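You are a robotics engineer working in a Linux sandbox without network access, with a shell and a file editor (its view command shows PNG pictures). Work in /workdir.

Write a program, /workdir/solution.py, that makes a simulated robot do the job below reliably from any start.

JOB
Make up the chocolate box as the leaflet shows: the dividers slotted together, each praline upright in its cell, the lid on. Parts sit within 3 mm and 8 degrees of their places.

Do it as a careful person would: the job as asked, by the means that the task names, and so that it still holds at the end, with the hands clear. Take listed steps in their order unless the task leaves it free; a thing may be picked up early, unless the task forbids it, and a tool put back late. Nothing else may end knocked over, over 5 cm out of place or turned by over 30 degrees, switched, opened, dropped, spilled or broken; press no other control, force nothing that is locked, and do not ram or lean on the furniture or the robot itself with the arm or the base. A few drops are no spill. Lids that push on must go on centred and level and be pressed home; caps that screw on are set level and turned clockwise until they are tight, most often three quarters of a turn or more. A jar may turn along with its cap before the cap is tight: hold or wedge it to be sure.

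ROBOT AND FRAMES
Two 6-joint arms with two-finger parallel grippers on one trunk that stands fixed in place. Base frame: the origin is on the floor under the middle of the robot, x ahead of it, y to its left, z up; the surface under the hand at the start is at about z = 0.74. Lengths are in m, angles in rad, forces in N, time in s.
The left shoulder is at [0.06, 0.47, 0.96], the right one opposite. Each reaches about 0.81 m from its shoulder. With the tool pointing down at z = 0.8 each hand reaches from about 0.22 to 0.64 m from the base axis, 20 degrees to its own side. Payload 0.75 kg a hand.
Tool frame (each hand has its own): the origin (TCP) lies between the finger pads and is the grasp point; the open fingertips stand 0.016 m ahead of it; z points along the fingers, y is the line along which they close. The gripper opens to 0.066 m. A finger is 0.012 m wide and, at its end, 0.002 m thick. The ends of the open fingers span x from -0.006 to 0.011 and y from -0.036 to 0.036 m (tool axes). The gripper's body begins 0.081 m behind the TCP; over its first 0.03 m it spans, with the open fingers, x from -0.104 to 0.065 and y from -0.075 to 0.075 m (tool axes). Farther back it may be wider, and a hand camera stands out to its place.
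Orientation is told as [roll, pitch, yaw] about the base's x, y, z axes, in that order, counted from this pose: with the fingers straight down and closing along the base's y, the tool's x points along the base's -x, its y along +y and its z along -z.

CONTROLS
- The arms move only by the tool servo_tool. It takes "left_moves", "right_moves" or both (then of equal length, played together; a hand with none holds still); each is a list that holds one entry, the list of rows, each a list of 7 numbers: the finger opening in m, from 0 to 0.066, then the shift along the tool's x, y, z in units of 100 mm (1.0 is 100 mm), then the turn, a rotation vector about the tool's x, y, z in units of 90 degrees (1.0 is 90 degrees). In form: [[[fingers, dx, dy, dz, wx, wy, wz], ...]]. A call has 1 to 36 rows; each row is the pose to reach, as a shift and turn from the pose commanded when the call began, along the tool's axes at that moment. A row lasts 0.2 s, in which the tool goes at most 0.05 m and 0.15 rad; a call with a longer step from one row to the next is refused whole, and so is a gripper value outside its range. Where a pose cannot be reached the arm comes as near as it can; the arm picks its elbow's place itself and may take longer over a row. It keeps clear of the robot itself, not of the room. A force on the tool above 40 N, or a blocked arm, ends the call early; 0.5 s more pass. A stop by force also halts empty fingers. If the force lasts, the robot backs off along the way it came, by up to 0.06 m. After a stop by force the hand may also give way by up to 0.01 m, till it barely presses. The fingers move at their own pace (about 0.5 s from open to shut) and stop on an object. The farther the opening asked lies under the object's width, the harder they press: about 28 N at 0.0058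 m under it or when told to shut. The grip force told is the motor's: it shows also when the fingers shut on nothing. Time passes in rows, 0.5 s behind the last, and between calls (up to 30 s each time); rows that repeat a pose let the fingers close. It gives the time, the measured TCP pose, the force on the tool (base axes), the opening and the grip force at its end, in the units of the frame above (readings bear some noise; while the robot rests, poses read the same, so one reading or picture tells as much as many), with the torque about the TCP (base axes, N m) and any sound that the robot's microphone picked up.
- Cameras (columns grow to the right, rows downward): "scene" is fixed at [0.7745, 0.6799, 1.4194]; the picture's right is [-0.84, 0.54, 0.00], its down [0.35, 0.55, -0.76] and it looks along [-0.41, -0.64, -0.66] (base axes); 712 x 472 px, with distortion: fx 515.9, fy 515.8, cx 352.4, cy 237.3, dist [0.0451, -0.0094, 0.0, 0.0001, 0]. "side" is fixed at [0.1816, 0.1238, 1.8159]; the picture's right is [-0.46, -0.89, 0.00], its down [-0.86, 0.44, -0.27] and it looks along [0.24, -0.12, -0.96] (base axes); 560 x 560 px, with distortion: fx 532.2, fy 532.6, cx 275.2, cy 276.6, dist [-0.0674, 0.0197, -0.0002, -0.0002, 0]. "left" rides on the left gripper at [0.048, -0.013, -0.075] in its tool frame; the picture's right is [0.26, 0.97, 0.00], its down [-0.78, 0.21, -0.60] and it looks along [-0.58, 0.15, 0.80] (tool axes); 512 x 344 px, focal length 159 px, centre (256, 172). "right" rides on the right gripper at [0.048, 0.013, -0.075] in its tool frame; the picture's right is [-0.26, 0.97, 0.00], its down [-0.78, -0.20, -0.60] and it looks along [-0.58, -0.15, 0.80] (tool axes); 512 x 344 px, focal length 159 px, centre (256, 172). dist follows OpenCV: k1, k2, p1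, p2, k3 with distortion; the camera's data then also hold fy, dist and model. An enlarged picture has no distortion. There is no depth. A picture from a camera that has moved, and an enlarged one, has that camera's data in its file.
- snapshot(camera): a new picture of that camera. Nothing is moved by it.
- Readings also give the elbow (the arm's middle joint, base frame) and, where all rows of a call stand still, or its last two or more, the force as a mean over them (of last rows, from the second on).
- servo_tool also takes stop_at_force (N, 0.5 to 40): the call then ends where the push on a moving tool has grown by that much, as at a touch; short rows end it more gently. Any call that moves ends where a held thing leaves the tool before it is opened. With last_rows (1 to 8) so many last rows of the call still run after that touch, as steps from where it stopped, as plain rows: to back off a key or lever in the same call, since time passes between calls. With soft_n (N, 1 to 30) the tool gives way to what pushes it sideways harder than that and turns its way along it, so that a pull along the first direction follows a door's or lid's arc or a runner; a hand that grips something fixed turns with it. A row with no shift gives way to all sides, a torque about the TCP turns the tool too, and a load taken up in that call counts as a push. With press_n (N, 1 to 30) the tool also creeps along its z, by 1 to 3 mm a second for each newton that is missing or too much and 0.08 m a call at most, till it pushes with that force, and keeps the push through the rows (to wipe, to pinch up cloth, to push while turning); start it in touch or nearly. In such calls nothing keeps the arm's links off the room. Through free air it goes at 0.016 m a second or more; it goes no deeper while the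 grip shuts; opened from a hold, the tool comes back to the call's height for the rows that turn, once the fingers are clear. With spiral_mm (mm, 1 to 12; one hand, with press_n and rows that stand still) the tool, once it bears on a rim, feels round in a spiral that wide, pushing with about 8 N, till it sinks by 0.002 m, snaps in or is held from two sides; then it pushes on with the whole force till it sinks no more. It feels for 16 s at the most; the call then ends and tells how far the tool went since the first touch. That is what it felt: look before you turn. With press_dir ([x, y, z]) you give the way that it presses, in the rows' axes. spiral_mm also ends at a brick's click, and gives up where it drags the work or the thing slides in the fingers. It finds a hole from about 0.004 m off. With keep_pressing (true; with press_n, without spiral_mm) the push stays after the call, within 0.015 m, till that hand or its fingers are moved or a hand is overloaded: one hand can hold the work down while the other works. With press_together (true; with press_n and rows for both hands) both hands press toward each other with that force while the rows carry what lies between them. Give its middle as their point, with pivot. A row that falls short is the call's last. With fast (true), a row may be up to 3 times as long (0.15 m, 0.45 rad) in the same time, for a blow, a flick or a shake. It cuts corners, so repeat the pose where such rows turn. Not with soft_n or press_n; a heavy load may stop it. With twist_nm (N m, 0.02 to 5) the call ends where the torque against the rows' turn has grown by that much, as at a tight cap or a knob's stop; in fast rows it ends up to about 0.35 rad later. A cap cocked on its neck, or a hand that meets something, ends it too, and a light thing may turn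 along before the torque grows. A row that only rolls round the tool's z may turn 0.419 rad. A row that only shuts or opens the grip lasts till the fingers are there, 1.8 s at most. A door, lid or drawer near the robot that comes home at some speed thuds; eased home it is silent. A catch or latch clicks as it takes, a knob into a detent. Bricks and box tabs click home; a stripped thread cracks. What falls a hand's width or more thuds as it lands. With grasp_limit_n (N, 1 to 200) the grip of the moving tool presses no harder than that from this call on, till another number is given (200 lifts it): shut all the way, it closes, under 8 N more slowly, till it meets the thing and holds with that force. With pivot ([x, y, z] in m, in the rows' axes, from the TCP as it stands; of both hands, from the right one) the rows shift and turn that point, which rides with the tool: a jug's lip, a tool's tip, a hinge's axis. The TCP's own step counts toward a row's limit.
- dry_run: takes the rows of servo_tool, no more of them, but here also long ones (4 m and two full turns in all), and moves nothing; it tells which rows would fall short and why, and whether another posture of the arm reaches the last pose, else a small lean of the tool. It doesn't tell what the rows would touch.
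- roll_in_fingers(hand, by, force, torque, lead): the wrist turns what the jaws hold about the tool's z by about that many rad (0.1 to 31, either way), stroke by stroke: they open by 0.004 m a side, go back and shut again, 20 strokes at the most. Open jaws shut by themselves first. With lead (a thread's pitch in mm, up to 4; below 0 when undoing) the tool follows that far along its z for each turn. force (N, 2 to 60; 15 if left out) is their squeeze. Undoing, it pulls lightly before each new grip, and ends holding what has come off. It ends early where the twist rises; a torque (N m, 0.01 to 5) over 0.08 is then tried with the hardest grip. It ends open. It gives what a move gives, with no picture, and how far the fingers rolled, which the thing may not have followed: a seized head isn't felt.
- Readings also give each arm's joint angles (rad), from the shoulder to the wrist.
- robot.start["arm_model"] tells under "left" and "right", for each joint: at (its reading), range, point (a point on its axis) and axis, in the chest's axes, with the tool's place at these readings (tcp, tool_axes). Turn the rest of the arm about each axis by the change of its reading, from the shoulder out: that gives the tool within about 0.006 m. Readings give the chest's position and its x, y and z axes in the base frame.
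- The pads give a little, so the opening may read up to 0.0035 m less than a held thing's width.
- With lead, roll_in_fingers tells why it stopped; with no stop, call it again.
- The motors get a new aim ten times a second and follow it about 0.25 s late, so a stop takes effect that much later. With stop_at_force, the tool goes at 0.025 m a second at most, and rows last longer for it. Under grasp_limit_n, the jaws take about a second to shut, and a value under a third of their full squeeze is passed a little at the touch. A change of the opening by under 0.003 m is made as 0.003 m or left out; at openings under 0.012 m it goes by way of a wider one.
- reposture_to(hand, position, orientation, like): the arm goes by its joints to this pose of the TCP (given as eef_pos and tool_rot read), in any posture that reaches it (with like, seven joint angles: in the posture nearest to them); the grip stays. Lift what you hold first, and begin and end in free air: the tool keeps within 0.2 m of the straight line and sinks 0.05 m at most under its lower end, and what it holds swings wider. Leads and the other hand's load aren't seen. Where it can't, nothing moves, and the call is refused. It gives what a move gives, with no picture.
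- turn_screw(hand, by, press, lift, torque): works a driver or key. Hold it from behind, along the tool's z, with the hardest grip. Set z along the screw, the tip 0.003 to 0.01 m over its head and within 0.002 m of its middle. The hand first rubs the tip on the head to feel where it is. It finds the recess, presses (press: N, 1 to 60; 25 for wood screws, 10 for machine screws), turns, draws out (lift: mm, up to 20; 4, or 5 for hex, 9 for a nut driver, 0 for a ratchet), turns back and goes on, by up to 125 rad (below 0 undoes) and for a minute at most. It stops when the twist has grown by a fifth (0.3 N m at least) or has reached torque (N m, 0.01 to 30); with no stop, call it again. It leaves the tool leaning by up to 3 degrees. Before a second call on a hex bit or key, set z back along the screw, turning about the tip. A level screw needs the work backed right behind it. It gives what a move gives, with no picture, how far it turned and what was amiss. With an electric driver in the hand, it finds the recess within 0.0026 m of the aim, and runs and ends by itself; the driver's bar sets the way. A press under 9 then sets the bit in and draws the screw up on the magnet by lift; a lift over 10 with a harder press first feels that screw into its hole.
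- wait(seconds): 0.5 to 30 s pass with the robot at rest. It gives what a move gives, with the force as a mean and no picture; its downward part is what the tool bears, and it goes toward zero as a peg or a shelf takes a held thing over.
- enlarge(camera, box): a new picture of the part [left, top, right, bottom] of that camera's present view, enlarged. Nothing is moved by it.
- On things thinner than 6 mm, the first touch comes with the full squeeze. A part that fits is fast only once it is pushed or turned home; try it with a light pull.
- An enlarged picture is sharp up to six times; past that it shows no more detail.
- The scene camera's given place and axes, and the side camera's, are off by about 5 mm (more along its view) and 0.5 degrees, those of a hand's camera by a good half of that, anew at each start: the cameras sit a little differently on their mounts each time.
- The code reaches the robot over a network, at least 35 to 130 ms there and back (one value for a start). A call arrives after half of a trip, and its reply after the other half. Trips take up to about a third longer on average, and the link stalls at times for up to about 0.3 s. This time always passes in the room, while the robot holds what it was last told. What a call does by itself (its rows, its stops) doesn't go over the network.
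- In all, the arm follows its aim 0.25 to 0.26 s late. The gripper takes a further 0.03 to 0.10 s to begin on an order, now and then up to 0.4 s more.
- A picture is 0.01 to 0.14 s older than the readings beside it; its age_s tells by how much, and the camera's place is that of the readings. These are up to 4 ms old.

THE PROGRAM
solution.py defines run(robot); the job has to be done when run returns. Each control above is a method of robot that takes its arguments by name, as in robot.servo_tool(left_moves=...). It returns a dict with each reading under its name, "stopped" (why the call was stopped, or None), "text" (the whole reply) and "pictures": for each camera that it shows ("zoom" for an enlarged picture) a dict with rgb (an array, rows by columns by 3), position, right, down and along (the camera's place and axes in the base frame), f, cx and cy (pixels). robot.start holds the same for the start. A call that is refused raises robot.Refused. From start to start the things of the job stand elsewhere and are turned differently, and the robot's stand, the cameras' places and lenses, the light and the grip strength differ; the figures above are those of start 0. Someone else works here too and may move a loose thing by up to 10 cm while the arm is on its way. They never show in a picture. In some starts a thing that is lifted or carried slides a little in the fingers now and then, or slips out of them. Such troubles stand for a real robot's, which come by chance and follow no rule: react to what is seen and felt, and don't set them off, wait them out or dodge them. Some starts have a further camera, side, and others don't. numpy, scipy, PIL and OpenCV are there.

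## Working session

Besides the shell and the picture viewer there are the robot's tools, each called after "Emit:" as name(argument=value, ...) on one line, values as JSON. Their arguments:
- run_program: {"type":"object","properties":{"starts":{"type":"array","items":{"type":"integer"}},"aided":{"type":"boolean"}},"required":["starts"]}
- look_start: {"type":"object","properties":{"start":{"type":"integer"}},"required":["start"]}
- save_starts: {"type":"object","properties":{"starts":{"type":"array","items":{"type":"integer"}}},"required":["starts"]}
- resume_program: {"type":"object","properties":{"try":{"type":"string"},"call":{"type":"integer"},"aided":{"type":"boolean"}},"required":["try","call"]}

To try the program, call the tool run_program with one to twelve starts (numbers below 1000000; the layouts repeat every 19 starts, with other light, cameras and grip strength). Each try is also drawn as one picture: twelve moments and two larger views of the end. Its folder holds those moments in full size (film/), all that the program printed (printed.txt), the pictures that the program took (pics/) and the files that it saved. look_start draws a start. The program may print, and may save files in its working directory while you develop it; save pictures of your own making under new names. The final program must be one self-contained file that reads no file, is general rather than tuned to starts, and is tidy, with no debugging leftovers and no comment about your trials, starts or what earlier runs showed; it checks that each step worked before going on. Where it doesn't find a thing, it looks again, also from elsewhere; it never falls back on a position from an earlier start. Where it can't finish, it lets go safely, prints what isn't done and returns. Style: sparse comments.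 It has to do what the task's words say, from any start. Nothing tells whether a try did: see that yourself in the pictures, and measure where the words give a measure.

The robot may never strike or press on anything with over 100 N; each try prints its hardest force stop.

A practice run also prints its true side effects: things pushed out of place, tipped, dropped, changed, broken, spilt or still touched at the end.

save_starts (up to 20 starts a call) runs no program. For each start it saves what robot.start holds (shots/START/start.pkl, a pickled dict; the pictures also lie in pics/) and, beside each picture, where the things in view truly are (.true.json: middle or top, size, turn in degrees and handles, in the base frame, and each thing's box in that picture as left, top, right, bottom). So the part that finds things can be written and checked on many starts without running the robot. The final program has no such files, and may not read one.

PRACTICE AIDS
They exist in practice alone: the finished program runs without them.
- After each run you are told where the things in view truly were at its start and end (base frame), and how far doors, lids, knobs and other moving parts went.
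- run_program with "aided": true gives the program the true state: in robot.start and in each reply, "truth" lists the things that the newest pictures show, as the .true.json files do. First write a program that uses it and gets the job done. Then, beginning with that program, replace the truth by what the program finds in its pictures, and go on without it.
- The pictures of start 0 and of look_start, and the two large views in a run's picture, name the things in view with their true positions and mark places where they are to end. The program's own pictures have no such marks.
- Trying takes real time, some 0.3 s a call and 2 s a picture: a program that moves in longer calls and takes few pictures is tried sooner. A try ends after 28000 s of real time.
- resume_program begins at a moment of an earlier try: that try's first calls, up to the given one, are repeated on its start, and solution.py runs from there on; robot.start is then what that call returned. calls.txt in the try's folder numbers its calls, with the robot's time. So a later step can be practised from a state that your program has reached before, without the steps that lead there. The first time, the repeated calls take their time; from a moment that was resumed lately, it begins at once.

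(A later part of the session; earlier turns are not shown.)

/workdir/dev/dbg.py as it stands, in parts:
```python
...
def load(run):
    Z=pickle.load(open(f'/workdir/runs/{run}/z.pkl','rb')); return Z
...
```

```bash
cd /workdir && cat src/90_run.py src/60_cell.py; sed -n 1,30p src/10_geom.py
```

```text
# ---------------------------------------------------------------- the job

def steps(table):
    sweets, shorts = PralineWork(table), [DividerStep(table, SHORT, place) for place in SHORT_PLACES]

    def set_out():
        table.park(table.right)
        table.spot = table.work_spot()
        table.bring_box(table.left)
        table.box = turned_like(table.box, flat(0, 0, 0, -np.pi / 2))
        table.park(table.left)
        table.station()

    def pralines():
        for colour, place in FILLING:
            if all(norm(place.p - other.p) > MM for _, other in table.packed):
                sweets.pack(colour, place)

    def squaring():
        table.station()
        for tolerance in np.linspace(2.3, 3.2, 6) * MM:
            for short in shorts:
                short.straighten()
            misses = sweets.off_centre(tolerance)
            if not misses:
                return
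            for miss in misses:
                with suppress(Stopped):
                    sweets.nudge(*miss)
        raise Trouble("a praline could not be centred")

    return [("finding the box", table.calibrate),
            ("finding the parts", table.take_stock),
            ("finding the pralines", sweets.take_stock),
            ("bringing the box within reach", set_out),
            ("the long divider", DividerStep(table, LONG, LONG_PLACE).run),
            *[(f"short divider {k + 1}", short.run) for k, short in enumerate(shorts)],
            ("the pralines", pralines),
            ("checking the filling", squaring),
            ("the lid", LidStep(table).run)]


def persist(step):
    for _ in range(2):
        try:
            return step()
        except Stopped:
            continue
    return step()


def run(robot):
    table = Table(robot)
    left_to_do = steps(table)
    try:
        while left_to_do:
            table.tag=left_to_do[0][0]; log('STEP',table.tag,table.left.reply['t'])  #DBG
            persist(left_to_do[0][1])
            left_to_do.pop(0)
        print("The chocolate box is made up.")
    except Exception as trouble:
        import traceback; log(traceback.format_exc())  #DBG
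        print(f"Stopped: {trouble}. Not done: {', '.join(name for name, _ in left_to_do)}.")
    for arm in table.arms:
        try:
            persist(partial(table.let_go, arm))
        except (Trouble, robot.Refused) as trouble:
            print(f"The {arm.side} hand is not clear: {trouble}.")
    dump(table)  #DBG
# ---------------------------------------------------------------- the robot at its table

HIGH = 0.87
CALIBRATION_VIEWS = [(0, 0, 0, 0.27), (0.5, 0, 0.8, 0.2), (0.5, 0.25, -1.0, 0.28), (0, 0.1, -1.5, 0.25),
                     (-0.5, 0, -0.8, 0.2), (-0.5, 0.25, 1.0, 0.28), (0, 0.1, 1.5, 0.2), (0, 0.35, 0, 0.22)]
SURVEY_POINTS = [(0.3, 0.52), (0.5, 0.52), (0.54, 0.28), (0.4, 0.36), (0.26, 0.33), (0.27, 0.17), (0.34, 0.04), (0.52, 0.05)]


def lowest(pose):
    return min((pose @ hull)[:, 2].min() for hull in HAND_HULLS + finger_hulls(WIDE))


def corners(shape, pose):
    return pose @ np.vstack([part.corners for part in shape])


def level(pose, z):
    return flat(*pose.p[:2], z, pose.yaw)


def turned_like(pose, model):
    """The one of a symmetric thing's two poses that lies nearer to the model's."""
    return pose if pose.R[:, 0] @ model.R[:, 0] >= 0 else pose @ flat(0, 0, 0, np.pi)


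class Cell:
    def __init__(self, robot):
        self.robot = robot
        self.left, self.right = self.arms = [Arm(robot, side) for side in ("left", "right")]
        self.fixed_cameras = [name for name in ("scene", "side") if name in robot.start["pictures"]]
        self.box = None

    def view_of(self, picture, arm=None):
        view = View(picture)
        if arm:
            view.rgb *= arm.balance
            view.q = arm.chain.joints(view.pose @ arm.given_mount.inv, arm.q)
            view.q = arm.q if view.q is None else view.q
            view.pose = arm.chain.pose(view.q + arm.offsets) @ arm.mount
        self.mask(view, arm)
        PICS.append(dict(picture,rgb=cv2.imencode('.png',picture['rgb'],[16,6])[1],pose=(view.pose.p,view.pose.R),hidden=cv2.imencode('.png',view.hidden)[1],tag=(getattr(self,'tag',''),arm and arm.side),arms=[(a.pose.p,a.pose.R,a.gap) for a in self.arms])); view.n=len(PICS)-1  #DBG
        return view

    def mask(self, view, arm):
        view.hidden[:] = 0
        for each in self.arms:
            hulls = [view.pose @ arm.mount.inv @ hull for hull in finger_hulls(arm.gap)] if each is arm else each.hulls()
            for hull in hulls:
                if view.depth(hull).min() > (-1 if each is arm else 0):
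                    view.paint(view.hidden, hull)

    def look(self, arm):
        return self.view_of(self.robot.snapshot(camera=arm.side)["pictures"][arm.side], arm)

    def look_fixed(self):
        return [self.view_of(self.robot.snapshot(camera=name)["pictures"][name]) for name in self.fixed_cameras]

    def zoom(self, arm, points, margin=8 * MM):
        lens = arm.lens
        lens.pose = arm.camera
        depth = np.maximum(lens.depth(points), 0.04)[:, None]
        pixels, spare = lens.project(points), margin * lens.f / depth
        low, high = np.clip((pixels - spare).min(0), 0, lens.size), np.clip((pixels + spare).max(0), 0, lens.size)
        half = lens.size / 2 * np.clip(((high - low) / lens.size).max(), 1 / 6, 1)
        middle = np.clip((low + high) / 2, half, lens.size - half)
        box = [int(round(v)) for v in (*(middle - half), *(middle + half))]
        return self.view_of(self.robot.enlarge(camera=arm.side, box=box)["pictures"]["zoom"], arm)

    def viewpoint(self, arm, target, distance, side=0.0, slant=0.0, roll=0.0, ahead=0.15):
        """A pose from which the hand's camera sees the target; more slanted and farther off as the reach demands."""
        for far in distance * np.array([1, 1.25, 1.55, 1.9]):
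            spot, poses = arm.mount.p + far * np.array([-np.sin(ahead), 0, np.cos(ahead)]), []
            for lean in np.arange(0, 1.2, 0.05):
                R = about_z(arm.bearing(target) + side) @ turn([0, -lean, 0]) @ pointing_down(roll)
                pose = Pose(target - R @ spot, R)
                if len(poses) <= round(slant / 0.05) and lowest(pose) > TABLE + 0.065 and arm.can(pose, 0.57):
                    poses.append(pose)
            if poses:
                return poses[-1]
        return None

    def travel(self, arm, goal, **options):
        """Up, across and down, clear of everything on the table."""
        reach = 0.015 if min(lowest(goal), lowest(arm.pose)) < TABLE + 0.055 else 0.1
        if norm((goal.p - arm.pose.p)[:2]) < reach and norm(turn_of(goal.R @ arm.pose.R.T)) < 0.15:
            return arm.line(goal, **options)
        self.rise(arm)
        arm.swing(goal + UP * max(0, HIGH - 0.05 - lowest(goal)))
        if lowest(goal) < HIGH - 0.05:
            arm.line(goal, **options)

    def visit(self, arm, pose):
        """Goes to a viewpoint, if there is one; tells whether the hand got there."""
        try:
            return pose is not None and not self.travel(arm, pose)
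        except Stopped:
            return False

    def rise(self, arm):
        missing = HIGH - 0.05 - lowest(arm.pose)
        if missing > 5 * MM:
            arm.line(arm.pose + UP * missing)

    def park(self, arm):
        pose = Pose(arm.chain.shoulder + [0.25, 0, 0.02], pointing_down(0))
        if norm(pose.p - arm.pose.p) > 0.03:
            self.travel(arm, pose)

    def calibrate(self):
        """Finds the box, and from several views of it the joints' offsets and the cameras' mounts."""
        for arm in self.arms:
            self.park(arm)
        candidates = box_candidates(self.look_fixed())
        for _ in range(7):
            for arm in self.arms:
                arm.offsets, arm.mount = np.zeros(6), arm.given_mount
            candidates = candidates or box_candidates(self.survey())
            if candidates:
                self.box, sightings = candidates.pop(0), []
                # The last round shows that the box has not been moved meanwhile.
                rounds = (self.left, 8, 5), (self.right, 8, 5), (self.left, 2, 1)
                if all(self.calibrate_arm(arm, sightings, views) >= needed for arm, views, needed in rounds):
                    return
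                candidates = box_candidates(self.look_fixed()) if len(sightings) > 2 else candidates
        raise Trouble("the box is not found")

    def calibrate_arm(self, arm, sightings, count):
        """Adds sightings of the box; tells how many of them agree with the rest."""
        tips, before, misfit = [], len(sightings), np.zeros(0)
        for number, (side, slant, roll, distance) in enumerate(CALIBRATION_VIEWS[:count]):
            if not self.visit(arm, self.viewpoint(arm, self.box.p + UP * RIM / 2, distance, side, slant, roll)):
                continue
            if count > 2 and len(tips) < 3:
                tips.append(self.zoom(arm, corners(fingertips(arm.gap), arm.pose + arm.pose.R[:, 2] * 0.008), 0))
                self.find_fingertips(arm, tips)
            view = self.look(arm)
            guesses = [self.box] if len(sightings) > before else box_candidates([view])
            fits = [Fit([view], BOX, turned_like(guess, self.box), [RED], FREE, (20, 12, 6, 3), 4 * MM)
                    for guess in guesses if norm(guess.p - self.box.p) < 0.13]
            fit = max(fits, key=lambda f: f.share, default=None)
            log('cal',arm.side,number,view.n,fit and (fit.pose,round(fit.share,2)))  #DBG
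            if fit and fit.share > 0.5:
                view = self.zoom(arm, corners(BOX, fit.pose))
                fit = Fit([view], BOX, fit.pose, [RED], FREE, (4, 2, 1))
                log('   ',view.n,fit.pose,round(fit.share,2),fit.count)  #DBG
                if fit.share > 0.7 and fit.count > 150:
                    spread = np.linalg.inv(fit.info + 1e-3 * np.eye(6)) + np.diag([0.4 * MM] * 3 + [0.08 * DEG] * 3) ** 2
                    sightings.append((arm, view.q, view.pose.inv @ fit.pose, np.linalg.cholesky(np.linalg.inv(spread)).T))
                    misfit = self.adjust(sightings)
                    log('    misfit',misfit.round(1))  #DBG
            if number >= 2 and len(sightings) == before or (misfit > 8).any():
                break
        self.park(arm)
        return 0 if (misfit > 8).any() else (misfit[before:] < 3).sum()

    def find_fingertips(self, arm, views):
        tip = np.array(cuboid((-14, 18), (-8, 12), (3, 24))) * MM + [0, arm.gap / 2, 0]
        for view in views:
            view.pose = arm.given_mount
            view.hidden[:] = 1
            for s in (-1, 1):
                view.paint(view.hidden, tip * [1, s, 1], 0)
        fit = Fit(views, fingertips(arm.gap), Pose(), [DARK], [4 * MM] * 3 + [1e-4] * 3, (5, 3, 1.5, 1), 0.7 * MM)
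        log('tips',fit.pose,round(fit.share,2))  #DBG
        arm.mount_guess = (fit.pose.inv @ arm.given_mount, 0.4 * MM) if fit.share > 0.6 else (arm.given_mount, 3 * MM)

    def adjust(self, sightings):
        arms = [arm for arm in self.arms if any(s[0] is arm for s in sightings)]
        scale = np.concatenate([[3 * DEG] * 6 + [arm.mount_guess[1]] * 3 + [0.3 * DEG] * 3 for arm in arms]
                               + [[0.1, 0.1, 0.5]])
        guess = self.box

        def misses(x):
            values = x * scale
            for arm, own in zip(arms, values[:-3].reshape(-1, 12)):
                arm.offsets, arm.mount = own[:6], moved(own[6:]) @ arm.mount_guess[0]
            self.box = flat(*(guess.p[:2] + values[-3:-1]), TABLE, guess.yaw + values[-1])
            return np.concatenate([weight @ ((arm.chain.pose(q + arm.offsets) @ arm.mount @ seen).inv @ self.box).vector
                                   for arm, q, seen, weight in sightings] + [x])

        x = least_squares(misses, np.zeros(len(scale)), loss="soft_l1", f_scale=2, diff_step=None, ftol=1e-4).x
        return np.sqrt((misses(x)[:-len(x)].reshape(-1, 6) ** 2).mean(1))

    def survey(self, arms=None):
        views = []
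        for arm in arms or self.arms:
            for x, y in SURVEY_POINTS:
                if self.visit(arm, self.viewpoint(arm, np.array([x, y * arm.outward, TABLE]), 0.3)):
                    views.append(self.look(arm))
            self.park(arm)
        return views


"""Makes up the chocolate box: dividers, pralines, lid."""
import re
from contextlib import suppress
from copy import copy
from functools import cache, partial
from itertools import combinations, product

import cv2
import numpy as np
from scipy.optimize import least_squares
from scipy.spatial import ConvexHull
from scipy.spatial.transform import Rotation

MM = 1e-3
DEG = np.pi / 180
UP = np.array([0.0, 0.0, 1.0])


class Trouble(Exception):
    """A step did not work out."""


class Stopped(Trouble):
    """A move ended early; the hand has backed off."""


# ---------------------------------------------------------------- geometry

def turn(vector):
    return cv2.Rodrigues(np.array(vector, float))[0]
```

```bash
cd /workdir && cat src/30_shapes.py; grep -n "def finger_points" -B22 -A12 src/40_arm.py; cat build.py; ls dev | tr '\n' ' '; cat dev/dbg.py
```

```text
# ---------------------------------------------------------------- the things (mm; origin in the middle of the underside)

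TABLE = 0.74
BOARD = TABLE + 6 * MM
FLOOR = 3.2 * MM
RIM = 30 * MM
DIVIDER_HEIGHT = 21 * MM
LID_HEIGHT = 14 * MM


def cuboid(xs, ys, zs):
    return [(x, y, z) for x in xs for y in ys for z in zs]


def plate(outline):
    return Part([(x, y, z) for x, z in outline for y in (-1, 1)], GOLD)


def top_edge(x0, x1):
    return Part(cuboid((x0, x1), (-1, 1), (21, 21.02)), SHINE)


def tooth(x0, x1, bevel0, bevel1):
    return [plate([(x0, 10.5), (x0, 18), (x0 + bevel0, 21), (x1 - bevel1, 21), (x1, 18), (x1, 10.5)]),
            top_edge(x0 + bevel0, x1 - bevel1)]


class Divider:
    """A kind of divider: its solids, its holder's, where it is pinched (mm) and how far askew it enters the box."""

    def __init__(self, parts, length, holder, along, depth, skew):
        self.parts, self.length, self.along, self.depth, self.skew = parts, length, along * MM, depth * MM, skew * DEG
        self.holder = [Part(cuboid((-holder, holder), (1.4 * s, 9.4 * s), (0, 6)), OTHER) for s in (-1, 1)]

    def __iter__(self):
        return iter(self.parts)


BOX = ([Part(cuboid((-81.5, 81.5), (39 * s, 41.5 * s), (0, 30)), RED) for s in (-1, 1)]
       + [Part(cuboid((79 * s, 81.5 * s), (-39, 39), (0, 30)), RED) for s in (-1, 1)]
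       + [Part(cuboid((-79, 79), (-39, 39), (0, 4.4)), OTHER)])
LONG = Divider([plate([(-78.5, 0), (78.5, 0), (78.5, 10.5), (-78.5, 10.5)])] + tooth(-78.5, -41.35, 0, 1.35)
               + tooth(-38.65, -1.35, 1.35, 1.35) + tooth(1.35, 38.65, 1.35, 1.35) + tooth(41.35, 78.5, 1.35, 0),
               length=157, holder=47, along=-20, depth=9, skew=15)
SHORT = Divider([plate([(-38.5, 10.5), (38.5, 10.5), (38.5, 21), (-38.5, 21)]), top_edge(-38.5, 38.5)]
                + [plate([(38.5 * s, 0), (2.7 * s, 0), (1.35 * s, 3), (1.35 * s, 10.5), (38.5 * s, 10.5)]) for s in (-1, 1)],
                length=77, holder=24, along=12, depth=7, skew=20)
LID = ([Part(cuboid((-84, 84), (-44, 44), (0, 14)), RED),
        Part(cuboid((-80.3, 80.3), (-40.3, 40.3), (14, 14.05)), OTHER),
        Part(cuboid((-84.3, 84.3), (-9, 9), (0.2, 14.3)), GOLD)]
       + [Part(cuboid((3 * s,), (-9, 9), (14, 25)) + cuboid((22 * s, 39 * s), (-9, 9), (14, 38)), GOLD) for s in (-1, 1)])


def lathe(profile, stuff):
    angles = np.arange(18) * 20 * DEG
    return Part([(r * np.cos(a), r * np.sin(a), z) for r, z in profile for a in angles], stuff)


# A praline's origin is the middle of its cup's rim.
CUP_HEIGHT = 11 * MM
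DOMES = {RED: [(11.9, 0), (11.7, 3.5), (10.3, 7), (7, 9.1), (2, 9.8)],
         GOLD: [(12.2, 0), (12.1, 6.5), (11.1, 8.9), (8.5, 10)],
         BLUE: [(12.2, 0), (11.5, 2.9), (9, 6.9), (5.4, 9.8), (1.3, 11.3)],
         WHITE: [(12.3, 0), (12.1, 4.6), (10.9, 7.4), (7.5, 9), (3, 9.3)]}
PRALINE = {colour: [lathe([(10.7, -10.7), (13.3, 0)], CUP), lathe(dome, colour)] for colour, dome in DOMES.items()}


def fingertips(gap):
    return [Part([(x, s * (gap * 500 + y), z) for x, y, z in cuboid((-2.5, 7.6), (0, 1.45), (16,))
                  + [(-11.4, 2.1, -14), (14.8, 2.1, -14), (-11.4, 14.7, -14), (13.5, 14.7, -14)]], DARK) for s in (-1, 1)]


def finger_hulls(gap):
    """Corner lists (m, tool axes) that enclose the fingers."""
    hulls = (cuboid((-3.3, 8.4), (-0.5, 2.2), (16.7,)) + cuboid((-19, 21), (3.5, 26), (-40,)),
             cuboid((-19, 20), (4, 24), (-36,)) + cuboid((-23, 29), (4.5, 27), (-47, -58))
             + cuboid((-23, 26), (4.5, 30), (-81,)))
    return [(np.array(hull) * MM + [0, gap / 2, 0]) * [1, s, 1] for hull in hulls for s in (-1, 1)]


HAND_HULLS = [np.array(cuboid((-104, 70), (-78, 78), (-62, -125))) * MM,
              np.array(cuboid((-70, 50), (-45, 45), (-125, -240))) * MM]
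HAND_POINTS = np.array(cuboid(range(-104, 70, 13), range(-78, 79, 13), (-81,))
                       + cuboid((30, 50, 70), range(-39, 40, 13), (-64,))
                       + cuboid((-104, -60, 70), (-78, 0, 78), (-100, -125))
                       + cuboid((-70, 50), (-45, 45), range(-145, -250, -20))) * MM


def finger_points(gap):
    """Points on the fingers' outer edges (m, tool axes)."""
    return np.array([(x, s * (gap * 500 + y), 16 - h) for h in np.r_[0:20:0.5, 20:60:4] for s in (-1, 1)
                     for x in (-2.5 - 0.3 * h, 2.5, 7.6 + 0.24 * h) for y in (0, 1.45 + 0.44 * h)]) * MM


"""build.py [dev|final] [extra files]: joins src/*.py into solution.py; #DBG lines are for development only."""
import sys,glob
mode=sys.argv[1]; fs=sorted(glob.glob('/workdir/src/*.py'))
txt=[open(f).read() for f in fs]
if mode=='final':
    out=''.join(l for l in ''.join(txt).splitlines(True) if '#DBG' not in l).rstrip()+'\n'
else:
    out=txt[0]+open('/workdir/dev/hdr.py').read()+''.join(txt[1:])+''.join(open(f).read() for f in sys.argv[2:])
open('/workdir/solution.py','w').write(out); compile(out,'s','exec'); print(len(out.splitlines()),'lines')
b.py b1.py b2.py b3.py b4.py b5.py b6.py b7.py b8.py base0.py cal.pkl chk.py cup4.pkl dbg.py e1.py e2.py e30.py e31.py e32.py e33.py e34.py e35.py e36.py e37.py e60.py e61.py e62.py e63.py e_lid.py e_lid2.py e_lid3.py e_long.py e_mask.py e_roll.py e_run.py e_tidy.py e_tidy2.py e_tint.py ed.py ex.pkl hdr.py held.pkl held5.pkl held_res0.pkl held_res1.pkl kin0.py l1.py l2.py l3.py lg.sh lid.pkl m0.py mk_ex.py mk_held.py mk_lid.py mont.py n1.py n2.py n3.py off.py p1.py p2.py p3.py p4.py p5.py p6.py p7.py p8.py r027.txt r035.txt r037.txt r040.txt r041.txt r043.txt see.py st.py st.sh st2.py st3.py sw11.pkl sw15.pkl t1.py t2.py t3.py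 t4.py t41.py t5.py t6.py t7.py t8.py t_cup.py t_cup2.py t_cup3.py t_cup4.py t_cup5.py t_dark.py t_held.py t_held2.py t_held3.py t_held4.py t_held5.py t_lid.py t_lid2.py t_lid3.py t_lid4.py t_n.py t_s.py t_s2.py t_s3.py tb.py tint.pkl u1.py u2.py u3.py u4.py u5.py u6.py u7.py v1.py v2.py vis0.py w1.py w2.py w3.py x1.py x10.py x11.py x12.py x13.py x2.py x20.py x21.py x3.py x4.py x5.py x6.py x7.py x8.py x9.py import sys,glob,pickle,time,json
sys.path[:0]=['/workdir','/workdir/dev']
GM=[];LAG=[];TRIM=[];PICS=[]
def log(*a): print(*a)
for _f in sorted(glob.glob('/workdir/src/*.py')): exec(compile(open(_f).read(),_f,'exec'))
from mont import mont
from truth import truth
np.set_printoptions(suppress=True,linewidth=200,precision=2)
Pose.__repr__=lambda s:'<%s %s>'%((s.p*1e3).round(1),np.degrees(turn_of(s.R)).round(1))
def draw(view,items=(),fits=(),k=2,hidden=True):
    im=view.rgb.astype(np.uint8)[...,::-1].copy()
    if hidden: im[view.hidden>0,0]=np.minimum(im[view.hidden>0,0].astype(int)+60,255)
    im=cv2.resize(im,None,fx=k,fy=k,interpolation=cv2.INTER_CUBIC)
    pt=lambda a:tuple(np.round(((a+.5)*k-.5)*16).astype(int))
    for f in fits:
        for v,P,e,n in getattr(f,'marks',[]):
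            if v is view:
                for a in e: cv2.circle(im,pt(a),20,(255,0,0),-1,cv2.LINE_AA,4)
    for shape,pose in items:
        for st in set(p.stuff for p in shape):
            for a in contour(view,shape,pose,st,0.0012,[i for i in items if i[1] is not pose])[1]: cv2.circle(im,pt(a),10,(0,255,0),-1,cv2.LINE_AA,4)
    return im
def start(i): return pickle.load(open(f'/workdir/shots/{i}/start.pkl','rb'))
def load(run):
    Z=pickle.load(open(f'/workdir/runs/{run}/z.pkl','rb')); return Z
def view(Z,n):
    p=dict(Z['pics'][n]); p['rgb']=cv2.imdecode(p['rgb'],1); v=View(p); v.pose=Pose(*p['pose']); v.hidden=cv2.imdecode(p['hidden'],0); v.tag=p['tag']; v.n=n
    v.arms=[(Pose(a[0],a[1]),a[2]) for a in p['arms']]; return v
def views(Z,tag): return [view(Z,n) for n,p in enumerate(Z['pics']) if p['tag'][0]==tag]

def keep(*a): pass
def shown(Z,n,k=1):
    v=view(Z,n); im=draw(v,k=k,hidden=False); pt=lambda a:tuple(np.round(((a+.5)*k-.5)*16).astype(int))
    for d in Z['pics'][n].get('drawn',[]):
        v.pose=Pose(*d['pose'])
        for name,p,R in d['items']:
            if name:
                S=globals()[name[0]]
                for st in set(q.stuff for q in S):
                    for a in contour(v,S,Pose(p,R),st,0.002)[1]: cv2.circle(im,pt(a),10,(0,255,0),-1,cv2.LINE_AA,4)
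        for e in d['marks']:
            for a in e: cv2.circle(im,pt(a),14,(255,0,0),-1,cv2.LINE_AA,4)
    return im
def show(run,ns,cols=4,w=None,k=1,raw=False):
    Z=load(run); mont([draw(view(Z,n),k=k,hidden=False) if raw else shown(Z,n,k) for n in ns],cols,w=w,labels=ns)
```

```bash
cd /workdir && sed -n '/^class Arm/,$p' src/40_arm.py | grep -v '#DBG'; sed -n '/^def likeness/,/^def /p;/^class Fit/,$p' src/20_vision.py
```

```text
class Arm:
    """Moves by true poses: offsets hold the calibration; the aim leads each joint by its sag and friction."""

    def __init__(self, robot, side):
        self.robot, self.side, self.chain = robot, side, Chain(robot.start, side)
        self.outward = np.sign(self.chain.shoulder[1])
        self.offsets, self.way, self.learned = np.zeros(6), np.zeros(6), np.zeros((2, 6))
        self.opening = WIDE
        self.read(robot.start)
        self.lens = View(robot.start["pictures"][side])
        self.balance = colour_balance(self.lens.rgb)
        self.given_mount = self.mount = self.chain.pose(self.q).inv @ self.lens.pose
        self.anchor()

    def read(self, reply):
        R = Rotation.from_euler("xyz", reply[self.side + "_tool_rot"]).as_matrix() @ pointing_down(0)
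        self.q = np.array(reply[self.side + "_joint angles"])[JOINTS]
        exact = self.chain.joints(Pose(reply[self.side + "_eef_pos"], R), self.q)
        self.q = self.q if exact is None else exact
        self.gap = reply[self.side + "_finger_gap"]
        self.force = np.array(reply[self.side + "_wrist_force"])
        self.reply = reply

    @property
    def pose(self):
        return self.chain.pose(self.q + self.offsets)

    @property
    def camera(self):
        return self.pose @ self.mount

    def lead(self, q, way):
        out = norm((self.chain.pose(q) @ WRIST - self.chain.shoulder)[:2]) - 0.4
        sag = np.array([0, -0.8 - 3.3 * out, -0.48, 0, 0, 0])
        friction = np.array([0.1, 0.75 + 1.5 * out, 0.32, 0.2, 0.27, 0.22])
        return (sag + way * friction) * DEG + ((1 - way) * self.learned[0] + (1 + way) * self.learned[1]) / 2

    def bearing(self, point):
        return heading(point - self.chain.shoulder)

    def stretch(self, pose):
        return norm(pose @ WRIST - self.chain.shoulder)

    def can(self, pose, most=0.58):
        """Whether the pose is within easy reach, clear of the robot's body and of the wrist's singular posture."""
        hand = pose @ HAND_POINTS
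        at_body = (np.hypot(*(hand - self.chain.shoulder).T[:2]) < POST) | (np.hypot(*hand.T[:2]) < TRUNK)
        if self.stretch(pose) > most or (at_body | (hand[:, 0] < BASE_FRONT) & (hand[:, 2] < BASE_TOP)).any():
            return False
        q = self.chain.joints(pose)
        if q is None or q[4] <= 0.15:
            return False
        to_limits = ((q - self.offsets)[:, None] - self.chain.limits) * [1, -1]
        return bool((to_limits.min(1) > [0.12, 0.04, 0.12, 0.12, 0.12, 0.12]).all())

    def hulls(self):
        pose, frames = self.pose, self.chain.frames(self.q + self.offsets)
        cube = np.array(cuboid(*[(-0.045, 0.045)] * 3))
        forearm = np.vstack([frames[3] @ self.chain.points[2] + cube, pose @ WRIST + cube])
        return [pose @ hull for hull in finger_hulls(self.gap) + HAND_HULLS] + [forearm]

    def play(self, aims, **options):
        """Plays joint aims as rows; tells whether they ran to their end."""
        for first in range(0, len(aims), 36):
            origin, rows = self.chain.pose(self.aim).inv, []
            for self.aim in aims[first:first + 36]:
                step = (origin @ self.chain.pose(self.aim)).vector
                rows.append([float(v) for v in (self.opening, *step[:3] * 10, *step[3:] * 2 / np.pi)])
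            self.read(self.robot.servo_tool(**{self.side + "_moves": [rows]}, **options))
            shortfall = max(map(float, re.findall(r"short by ([\d.]+) m", self.reply["text"])), default=0)
            if self.reply["stopped"] or shortfall > 2.5 * MM:
                return False
        return True

    def send(self, aims, **options):
        if not self.play(aims, **options):
            reason = self.reply["stopped"] or "out of reach"
            self.back_off()
            raise Stopped(f"the {self.side} arm was stopped: {reason}")

    def anchor(self):
        """Rows count from a command that cannot be read; this sets it outright."""
        self.aim = self.q + self.lead(self.q, self.way)
        pose = self.chain.pose(self.aim)
        angles = Rotation.from_matrix(pose.R @ pointing_down(0)).as_euler("xyz")
        with suppress(self.robot.Refused):
            self.read(self.robot.reposture_to(hand=self.side, position=pose.p.tolist(), orientation=angles.tolist(),
                                              like=list(self.reply[self.side + "_joint angles"])))

    def back_off(self):
        start = self.aim = self.q
        end = self.chain.joints(self.chain.pose(start) + UP * 0.04, start)
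        self.play([start + (end - start) * k / 6 for k in range(1, 7)] if end is not None else [start])
        self.way = np.sign(self.q - start) * (np.abs(self.q - start) > 0.3 * DEG)
        self.anchor()

    def learn(self, before):
        lag = self.aim - self.q - self.lead(self.q, self.way)
        for row, way in zip(self.learned, (-1, 1)):
            row += 0.3 * np.clip(lag, -0.6 * DEG, 0.6 * DEG) * (self.way == way) * ((self.q - before) * way > 0.25 * DEG)

    def follow(self, path, **options):
        """Leads the joints along these true angles."""
        aims, aim, at, before = [], self.aim, self.q.copy(), self.q
        for q in path:
            q = q - self.offsets
            go = np.abs(q - at) > 0.1 * DEG
            self.way, at = np.where(go, np.sign(q - at), self.way), np.where(go, q, at)
            last, aim = aim, np.where(go, q + self.lead(q, self.way), aim)
            count = self.rows_between(last, aim, 0.048, 0.145)
            aims += [last + (aim - last) * k / count for k in range(1, count + 1)]
        self.send(aims, **options)
        self.learn(before)

    def rows_between(self, a, b, shift, angle):
        for count in range(1, 200):
            poses = [self.chain.pose(a + (b - a) * k / count) for k in range(count + 1)]
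            steps = np.array([(p.inv @ q).vector for p, q in zip(poses, poses[1:])])
            if (np.linalg.norm(steps.reshape(-1, 2, 3), axis=-1) <= [shift, angle]).all():
                break
        return count

    def line(self, *goals, step=0.02, **options):
        path, q, at = [], self.q + self.offsets, self.pose
        for goal in goals:
            spin = turn_of(goal.R @ at.R.T)
            count = int(max(norm(goal.p - at.p) / step, norm(spin) / min(0.12, 12 * step))) + 1
            for k in np.arange(1, count + 1) / count:
                q = self.chain.joints(Pose(at.p + (goal.p - at.p) * k, turn(spin * k) @ at.R), q)
                if q is None:
                    raise Trouble("a place is out of reach")
                path.append(q)
            at = goal
        self.follow(path, **options)

    def slopes(self, point):
        """How each joint moves a point of the tool outward, sideways and up, and how it turns the tool about z."""
        frames = self.chain.frames(self.q + self.offsets)
        axes = np.array([f.R @ axis for f, axis in zip(frames, self.chain.axes)])
        pivots = np.array([f @ pivot for f, pivot in zip(frames, self.chain.points)])
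        R = about_z(self.bearing(self.pose.p))
        return np.c_[np.cross(axes, self.pose @ point - pivots) @ R, axes[:, 2]].T, R

    def trim(self, goal, point=(0, 0, 0), within=(0.6, 0.6, 1.2), tries=16):
        """Brings a point of the tool within so many mm (outward, sideways, up) of its goal.

        The joints stick and slip by about a millimetre, so it tries repeatedly and with as few as will do."""
        within, extra = np.r_[np.array(within) * MM, 0.7 * DEG], np.zeros(6)
        for attempt in range(tries + 1):
            slopes, R = self.slopes(point)
            miss = np.r_[(goal @ point - self.pose @ point) @ R, turn_of(goal.R @ self.pose.R.T)[2]]
            good = (np.abs(miss) < within * max(1, 2 * attempt / tries)).all()
            if good or attempt == tries or norm(miss[:3]) > 0.02:
                return good
            joints = np.array([4 if abs(slopes[0, 4]) > 0.11 else 2, 0, 1, 5])
            change, active = np.zeros(6), np.zeros(4, bool)
            for _ in range(3):
                active |= np.abs(miss - slopes @ change) > 0.9 * within
                change[joints[active]] = np.linalg.lstsq(slopes[active][:, joints[active]], miss[active], rcond=0.02)[0]
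            change *= min(1, 1.5 * DEG / np.abs(change).max())
            before, self.way = self.q, np.sign(change)
            extra *= np.sign(extra) == self.way
            self.send([self.q + 0.8 * change + extra + self.lead(self.q, self.way)])
            self.learn(before)
            stuck = (self.q - before) * self.way < 0.35 * np.abs(change)
            extra = stuck * np.clip(extra + self.way * np.array([0.07, 0.14, 0.1, 0, 0.13, 0.15]) * DEG, -DEG, DEG)

    def swing(self, goal, step=0.035, **options):
        a, b = self.q + self.offsets, self.chain.joints(goal)
        if b is None:
            raise Trouble("a place is out of reach")
        count = self.rows_between(a, b, step, 4 * step)
        self.follow([a + (b - a) * k / count for k in range(1, count + 1)], **options)

    def carry(self, goal):
        """Across at the greater of the two heights."""
        height = max(self.pose.p[2], goal.p[2])
        self.line(self.pose + UP * (height - self.pose.p[2]))
        self.swing(goal + UP * (height - goal.p[2]), step=0.025)
        self.line(goal)

    def grip(self, opening, **options):
        self.opening = opening
        self.send([self.aim], **options)

    def relax(self, opening, **options):
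        """Moves the fingers with the joints aimed at the middle of their friction, where they creep least."""
        self.opening, self.way = opening, np.zeros(6)
        self.send([self.q + self.lead(self.q, self.way)], **options)

def likeness(rgb, stuff):
    """Grows the more a colour looks like this stuff; only differences count for SHINE, WHITE and DARK."""
    log = np.log(rgb + 12.0)
    red, yellow = log[..., 0] - log[..., 1], log[..., 1] - log[..., 2]
    if stuff == RED:
        return ramp(red, 0.35, 0.8)
    if stuff == GOLD:
        return ramp(yellow, 0.3, 0.6) * ramp(red, 0.85, 0.6)
    if stuff == SHINE:
        return likeness(rgb, GOLD) + 1.5 * log[..., 1]
    if stuff == BLUE:
        return ramp(yellow, -0.15, -0.45)
    if stuff == MAT:
        return ramp(red + 0.5 * yellow, 0.14, 0.02) * ramp(rgb.max(-1), 45, 70)
    if stuff == CUP:
        brown = np.maximum(ramp(red - 0.8 * yellow, 0.02, 0.14), ramp(rgb.max(-1), 32, 20))
        return brown * ramp(red, 0.85, 0.6) * ramp(yellow, -0.2, -0.08) * ramp(rgb.max(-1), 125, 95)
    if stuff == WHITE:
        return 1.5 * log.min(-1)
    return -1.2 * log.max(-1)


def colour_balance(rgb):
class Fit:
    """Pose of a shape that best explains its borders in the views.

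    sigma: how far (m, rad, in the shape's axes) it may lie from the guess; reach: search widths in mm."""

    def __init__(self, views, shape, guess, stuffs, sigma, reach=(4, 2, 1), step=2 * MM, others=()):
        self.views, self.pose, self.share, self.count, self.info = views, guess, 0.0, 0, np.zeros((6, 6))
        stiff = 1 / np.array(sigma) ** 2
        for width in reach:
            self.marks, expected = [], 0
            for view in views:
                for stuff in stuffs:
                    points, pixels, normal, depth = contour(view, shape, self.pose, stuff, step, others)
                    if len(points):
                        wide = max(2.0, width * MM * view.f / np.median(depth))
                        edge, ok = find_edges(view, pixels, normal, stuff, wide)
                        self.marks.append((view, points[ok], edge[ok], normal[ok]))
                        expected += len(points)
            if sum(len(mark[1]) for mark in self.marks) < 8:
                return
            for k in range(7):
                slopes, miss, noise = self.misses()
                scale = np.maximum(1.5 * noise, 0.6 * width * MM * 0.7 ** k)
                weight = 0.25 / (noise * (1 + (miss / scale) ** 2)) ** 2
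                self.info = slopes.T @ (slopes * weight[:, None])
                pull = slopes.T @ (weight * miss) + stiff * (self.pose.inv @ guess).vector
                self.pose = self.pose @ moved(np.linalg.solve(self.info + np.diag(stiff), pull))
        self.count = int((np.abs(miss) < 3 * noise).sum())
        self.share = self.count / expected

    @staticmethod
    def best(views, shape, guesses, *args, **options):
        fits = [Fit(views, shape, guess, *args, **options) for guess in guesses]
        return max(fits, key=lambda fit: fit.count * fit.share ** 2)

    def misses(self):
        slopes, miss, noise = [], [], []
        for view, points, edge, normal in self.marks:
            q = view.pose.inv @ (self.pose @ points)
            pixel = q[:, 2] / view.f
            out = np.c_[normal, -(normal * q[:, :2]).sum(1) / q[:, 2]] @ view.pose.R.T @ self.pose.R
            slopes.append(np.c_[out, np.cross(points, out)])
            miss.append(((edge - view.project(self.pose @ points)) * normal).sum(1) * pixel)
            noise.append(np.hypot(0.3 * pixel, 0.12 * MM))
        return np.vstack(slopes), np.concatenate(miss), np.concatenate(noise)
```

```bash
cd /workdir && cat dev/hdr.py; cat dev/x21.py | head -40; sed -n '/^class View/,/^def likeness/p;/^class Part/,/^def find_edges/p' src/20_vision.py | head -120; python3 -c "
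import json,glob
f=sorted(glob.glob('shots/*/pics/*scene*.true.json')+glob.glob('shots/*/*/*.true.json'))[0]
d=json.load(open(f)); print(str(d)[:900])"
```

```text
import pickle,time
np.set_printoptions(suppress=True,linewidth=200,precision=2)
GM=[];LAG=[];TRIM=[];PICS=[];LOG=[]
Pose.__repr__=lambda s:'<%s %s>'%((s.p*1e3).round(1),np.degrees(turn_of(s.R)).round(1))
def log(*a):
    LOG.append(' '.join(str(round(x,3)) if isinstance(x,float) else str(x) for x in a))
    try: open('log.txt','a').write(LOG[-1]+'\n')
    except Exception: pass
def _name(s):
    s=list(s)
    return [k for k,v in globals().items() if k.isupper() and (isinstance(v,list) or hasattr(v,'parts')) and k not in('PICS','LOG') and len(list(v))>1 and list(v)[0] is s[0]][:1]
def keep(view,items=(),fits=()):
    PICS[view.n].setdefault('drawn',[]).append(dict(pose=(view.pose.p,view.pose.R),items=[(_name(s),p.p,p.R) for s,p in items],marks=[e for f in fits for v,P,e,n in getattr(f,'marks',[]) if v is view]))
def dump(c,**kw):
    pickle.dump(dict(pics=PICS,lag=LAG,log=LOG,cal=[(a.offsets,a.mount.p,a.mount.R) for a in c.arms],box=c.box and (c.box.p,c.box.R),**kw),open('z.pkl','wb'))
def _truth(table):
    try: return table.robot.snapshot(camera='scene').get('truth') if 'truth' in table.robot.start else None
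    except Exception: return None
def true_miss(table,colour,place):
    T=_truth(table)
    if not T: return ''
    b=[t for t in T if t['name']=='chocolate box']
    if not b: return 'nobox'
    B=turned_like(flat(*b[0]['centre'][:2],TABLE,b[0]['yaw']*DEG),table.box); B=flat(*B.p,B.yaw+np.clip(wrap(table.box.yaw-B.yaw),-.4*DEG,.4*DEG))
    P=[(B.inv@np.array(t['centre'])-place.p,t['tilt']) for t in T if 'praline' in t['name']]
    p=min(P,key=lambda p:norm(p[0][:2]),default=None)
    S=[round(wrap(t['yaw']-b[0]['yaw']-90,180)) for t in T if 'short' in t['name'] and norm(np.array(t['centre'])-b[0]['centre'])<.06]
    return 'TRUE',p and ((p[0][:2]*1e3).round(1).tolist(),p[1]),S
def true_lid(table):
    return [(t['centre'],t['yaw'],t['tilt']) for t in _truth(table) or [] if t['name'] in('chocolate box','chocolate box lid')]

_steps=steps
def steps(table):
    S=_steps(table)
    k=1 if int(table.left.q[0]*1e4)%2 else -1
    TWISTS[:0]=[flat(0,0,0,k*15*DEG),flat(0,0,0,-k*15*DEG)]
    return [S[0],S[1],S[3],S[-1]]
class View:
    def __init__(self, picture):
        self.rgb = picture["rgb"].astype(np.float32)
        axes = np.array([picture["right"], picture["down"], picture["along"]]).T
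        self.pose = Pose(picture["position"], Rotation.from_matrix(axes).as_matrix())
        self.f = picture["f"]
        self.centre = np.array([picture["cx"], picture["cy"]]) - 0.5
        self.dist = picture.get("dist", (0, 0))
        self.size = np.array(self.rgb.shape[1::-1])
        self.hidden = np.zeros(self.rgb.shape[:2], np.uint8)

    def depth(self, points):
        return (np.asarray(points) - self.pose.p) @ self.pose.R[:, 2]

    def project(self, points):
        q = self.pose.inv @ points
        x = q[..., :2] / np.maximum(q[..., 2:], 2 * MM)
        if self.dist[0]:
            r = np.minimum((x * x).sum(-1, keepdims=True), 1.5)
            x = x * (1 + self.dist[0] * r + self.dist[1] * r * r)
        return x * self.f + self.centre

    def rays(self, pixels):
        x = (np.asarray(pixels) - self.centre) / self.f
        return np.concatenate([x, np.ones_like(x[..., :1])], -1) @ self.pose.R.T

    def colours(self, pixels):
        u = np.asarray(pixels, np.float32)
        return cv2.remap(self.rgb, u[..., 0], u[..., 1], cv2.INTER_LINEAR, borderMode=cv2.BORDER_REPLICATE)

    def shows(self, pixels, margin=2):
        inside = (pixels >= margin).all(-1) & (pixels <= self.size - 1 - margin).all(-1)
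        u = np.clip(np.round(pixels), 0, self.size - 1).astype(int)
        return inside & (self.hidden[u[..., 1], u[..., 0]] == 0)

    def paint(self, mask, points, value=1):
        outline = cv2.convexHull(np.round(np.clip(self.project(points), -2e4, 2e4) * 8).astype(np.int32))
        cv2.fillConvexPoly(mask, outline, value, cv2.LINE_8, 3)


class Part:
class Part:
    """A convex solid of one stuff, from its corners in mm."""
    """A convex solid of one stuff, from its corners in mm."""


    def __init__(self, corners, stuff):
    def __init__(self, corners, stuff):
        hull = ConvexHull(np.array(corners, float) * MM)
        hull = ConvexHull(np.array(corners, float) * MM)
        self.stuff, self.corners = stuff, hull.points[hull.vertices]
        self.stuff, self.corners = stuff, hull.points[hull.vertices]
        _, first, face = np.unique(hull.equations.round(6) + 0.0, axis=0, return_index=True, return_inverse=True)
        _, first, face = np.unique(hull.equations.round(6) + 0.0, axis=0, return_index=True, return_inverse=True)
        face = face.ravel()
        face = face.ravel()
        self.planes = hull.equations[first]
        self.planes = hull.equations[first]
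        edges = [(np.delete(hull.simplices[i], k), face[i], face[j])
        edges = [(np.delete(hull.simplices[i], k), face[i], face[j])
                 for i, row in enumerate(hull.neighbors) for k, j in enumerate(row) if face[i] < face[j]]
                 for i, row in enumerate(hull.neighbors) for k, j in enumerate(row) if face[i] < face[j]]
        self.edges = hull.points[np.array([e[0] for e in edges])]
        self.edges = hull.points[np.array([e[0] for e in edges])]
        self.sides = np.array([e[1:] for e in edges])
        self.sides = np.array([e[1:] for e in edges])


    def outline(self, eye, step):
    def outline(self, eye, step):
        """Points on the edges that bound the solid as seen from eye, and their directions."""
        """Points on the edges that bound the solid as seen from eye, and their directions."""
        front = self.planes[:, :3] @ eye + self.planes[:, 3] > 0
        front = self.planes[:, :3] @ eye + self.planes[:, 3] > 0
        edges = self.edges[front[self.sides[:, 0]] != front[self.sides[:, 1]]]
        edges = self.edges[front[self.sides[:, 0]] != front[self.sides[:, 1]]]
        along = edges[:, 1] - edges[:, 0]
        along = edges[:, 1] - edges[:, 0]
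        length = np.linalg.norm(along, axis=1)
        length = np.linalg.norm(along, axis=1)
        count = np.maximum(np.where(length > 1.5 * MM, 2, 1), np.round(length / step)).astype(int)
        count = np.maximum(np.where(length > 1.5 * MM, 2, 1), np.round(length / step)).astype(int)
        which = np.repeat(np.arange(len(edges)), count)
        which = np.repeat(np.arange(len(edges)), count)
        share = (np.arange(len(which)) - (np.cumsum(count) - count)[which] + 0.5) / count[which]
        share = (np.arange(len(which)) - (np.cumsum(count) - count)[which] + 0.5) / count[which]
        return edges[which, 0] + along[which] * share[:, None], (along / length[:, None])[which]
        return edges[which, 0] + along[which] * share[:, None], (along / length[:, None])[which]


    def hit(self, eye, rays):
    def hit(self, eye, rays):
        speed = rays @ self.planes[:, :3].T
        speed = rays @ self.planes[:, :3].T
        t = -(self.planes[:, :3] @ eye + self.planes[:, 3]) / np.where(speed == 0, 1e-12, speed)
        t = -(self.planes[:, :3] @ eye + self.planes[:, 3]) / np.where(speed == 0, 1e-12, speed)
        enter, leave = np.where(speed < 0, t, -np.inf).max(1), np.where(speed < 0, np.inf, t).min(1)
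        enter, leave = np.where(speed < 0, t, -np.inf).max(1), np.where(speed < 0, np.inf, t).min(1)
        return np.where((enter < leave) & (enter > 0), enter, np.inf)
        return np.where((enter < leave) & (enter > 0), enter, np.inf)




def cast(bodies, eye, rays):
def cast(bodies, eye, rays):
    depth, stuff = np.full(len(rays), np.inf), np.zeros(len(rays), int)
    depth, stuff = np.full(len(rays), np.inf), np.zeros(len(rays), int)
    for shape, pose in bodies:
    for shape, pose in bodies:
        local_eye, local_rays = pose.inv @ eye, rays @ pose.R
        local_eye, local_rays = pose.inv @ eye, rays @ pose.R
        for part in shape:
        for part in shape:
            t = part.hit(local_eye, local_rays)
            t = part.hit(local_eye, local_rays)
            stuff[t < depth] = part.stuff
            stuff[t < depth] = part.stuff
            depth = np.minimum(depth, t)
            depth = np.minimum(depth, t)
{'time_s': 0.0, 'things': [{'name': 'chocolate box', 'centre': [0.457, 0.015, 0.755], 'size': [0.163, 0.083, 0.03], 'yaw': -112.0, 'tilt': 0, 'foot_top_z': [0.74, 0.77], 'box': [162, 91, 245, 164]}, {'name': 'long divider', 'centre': [0.558, 0.288, 0.756], 'size': [0.157, 0.002, 0.021], 'yaw': -102.0, 'tilt': 0, 'foot_top_z': [0.746, 0.767], 'box': [275, 173, 309, 191]}, {'name': 'short divider', 'centre': [0.506, 0.38, 0.756], 'size': [0.077, 0.002, 0.021], 'yaw': -102.0, 'tilt': 0, 'foot_top_z': [0.746, 0.767]}, {'name': 'short divider', 'centre': [0.481, 0.263, 0.756], 'size': [0.077, 0.002, 0.021], 'yaw': -102.0, 'tilt': 0, 'foot_top_z': [0.746, 0.767], 'box': [288, 154, 304, 165]}, {'name': 'short divider', 'centre': [0.416, 0.267, 0.756], 'size': [0.077, 0.002, 0.021], 'yaw': -102.0, 'tilt': 0, 'foot_top_z': [0.746, 0.767], 'box': [300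, 130, 328, 147]}, {'name': 'red praline', 'cen
```

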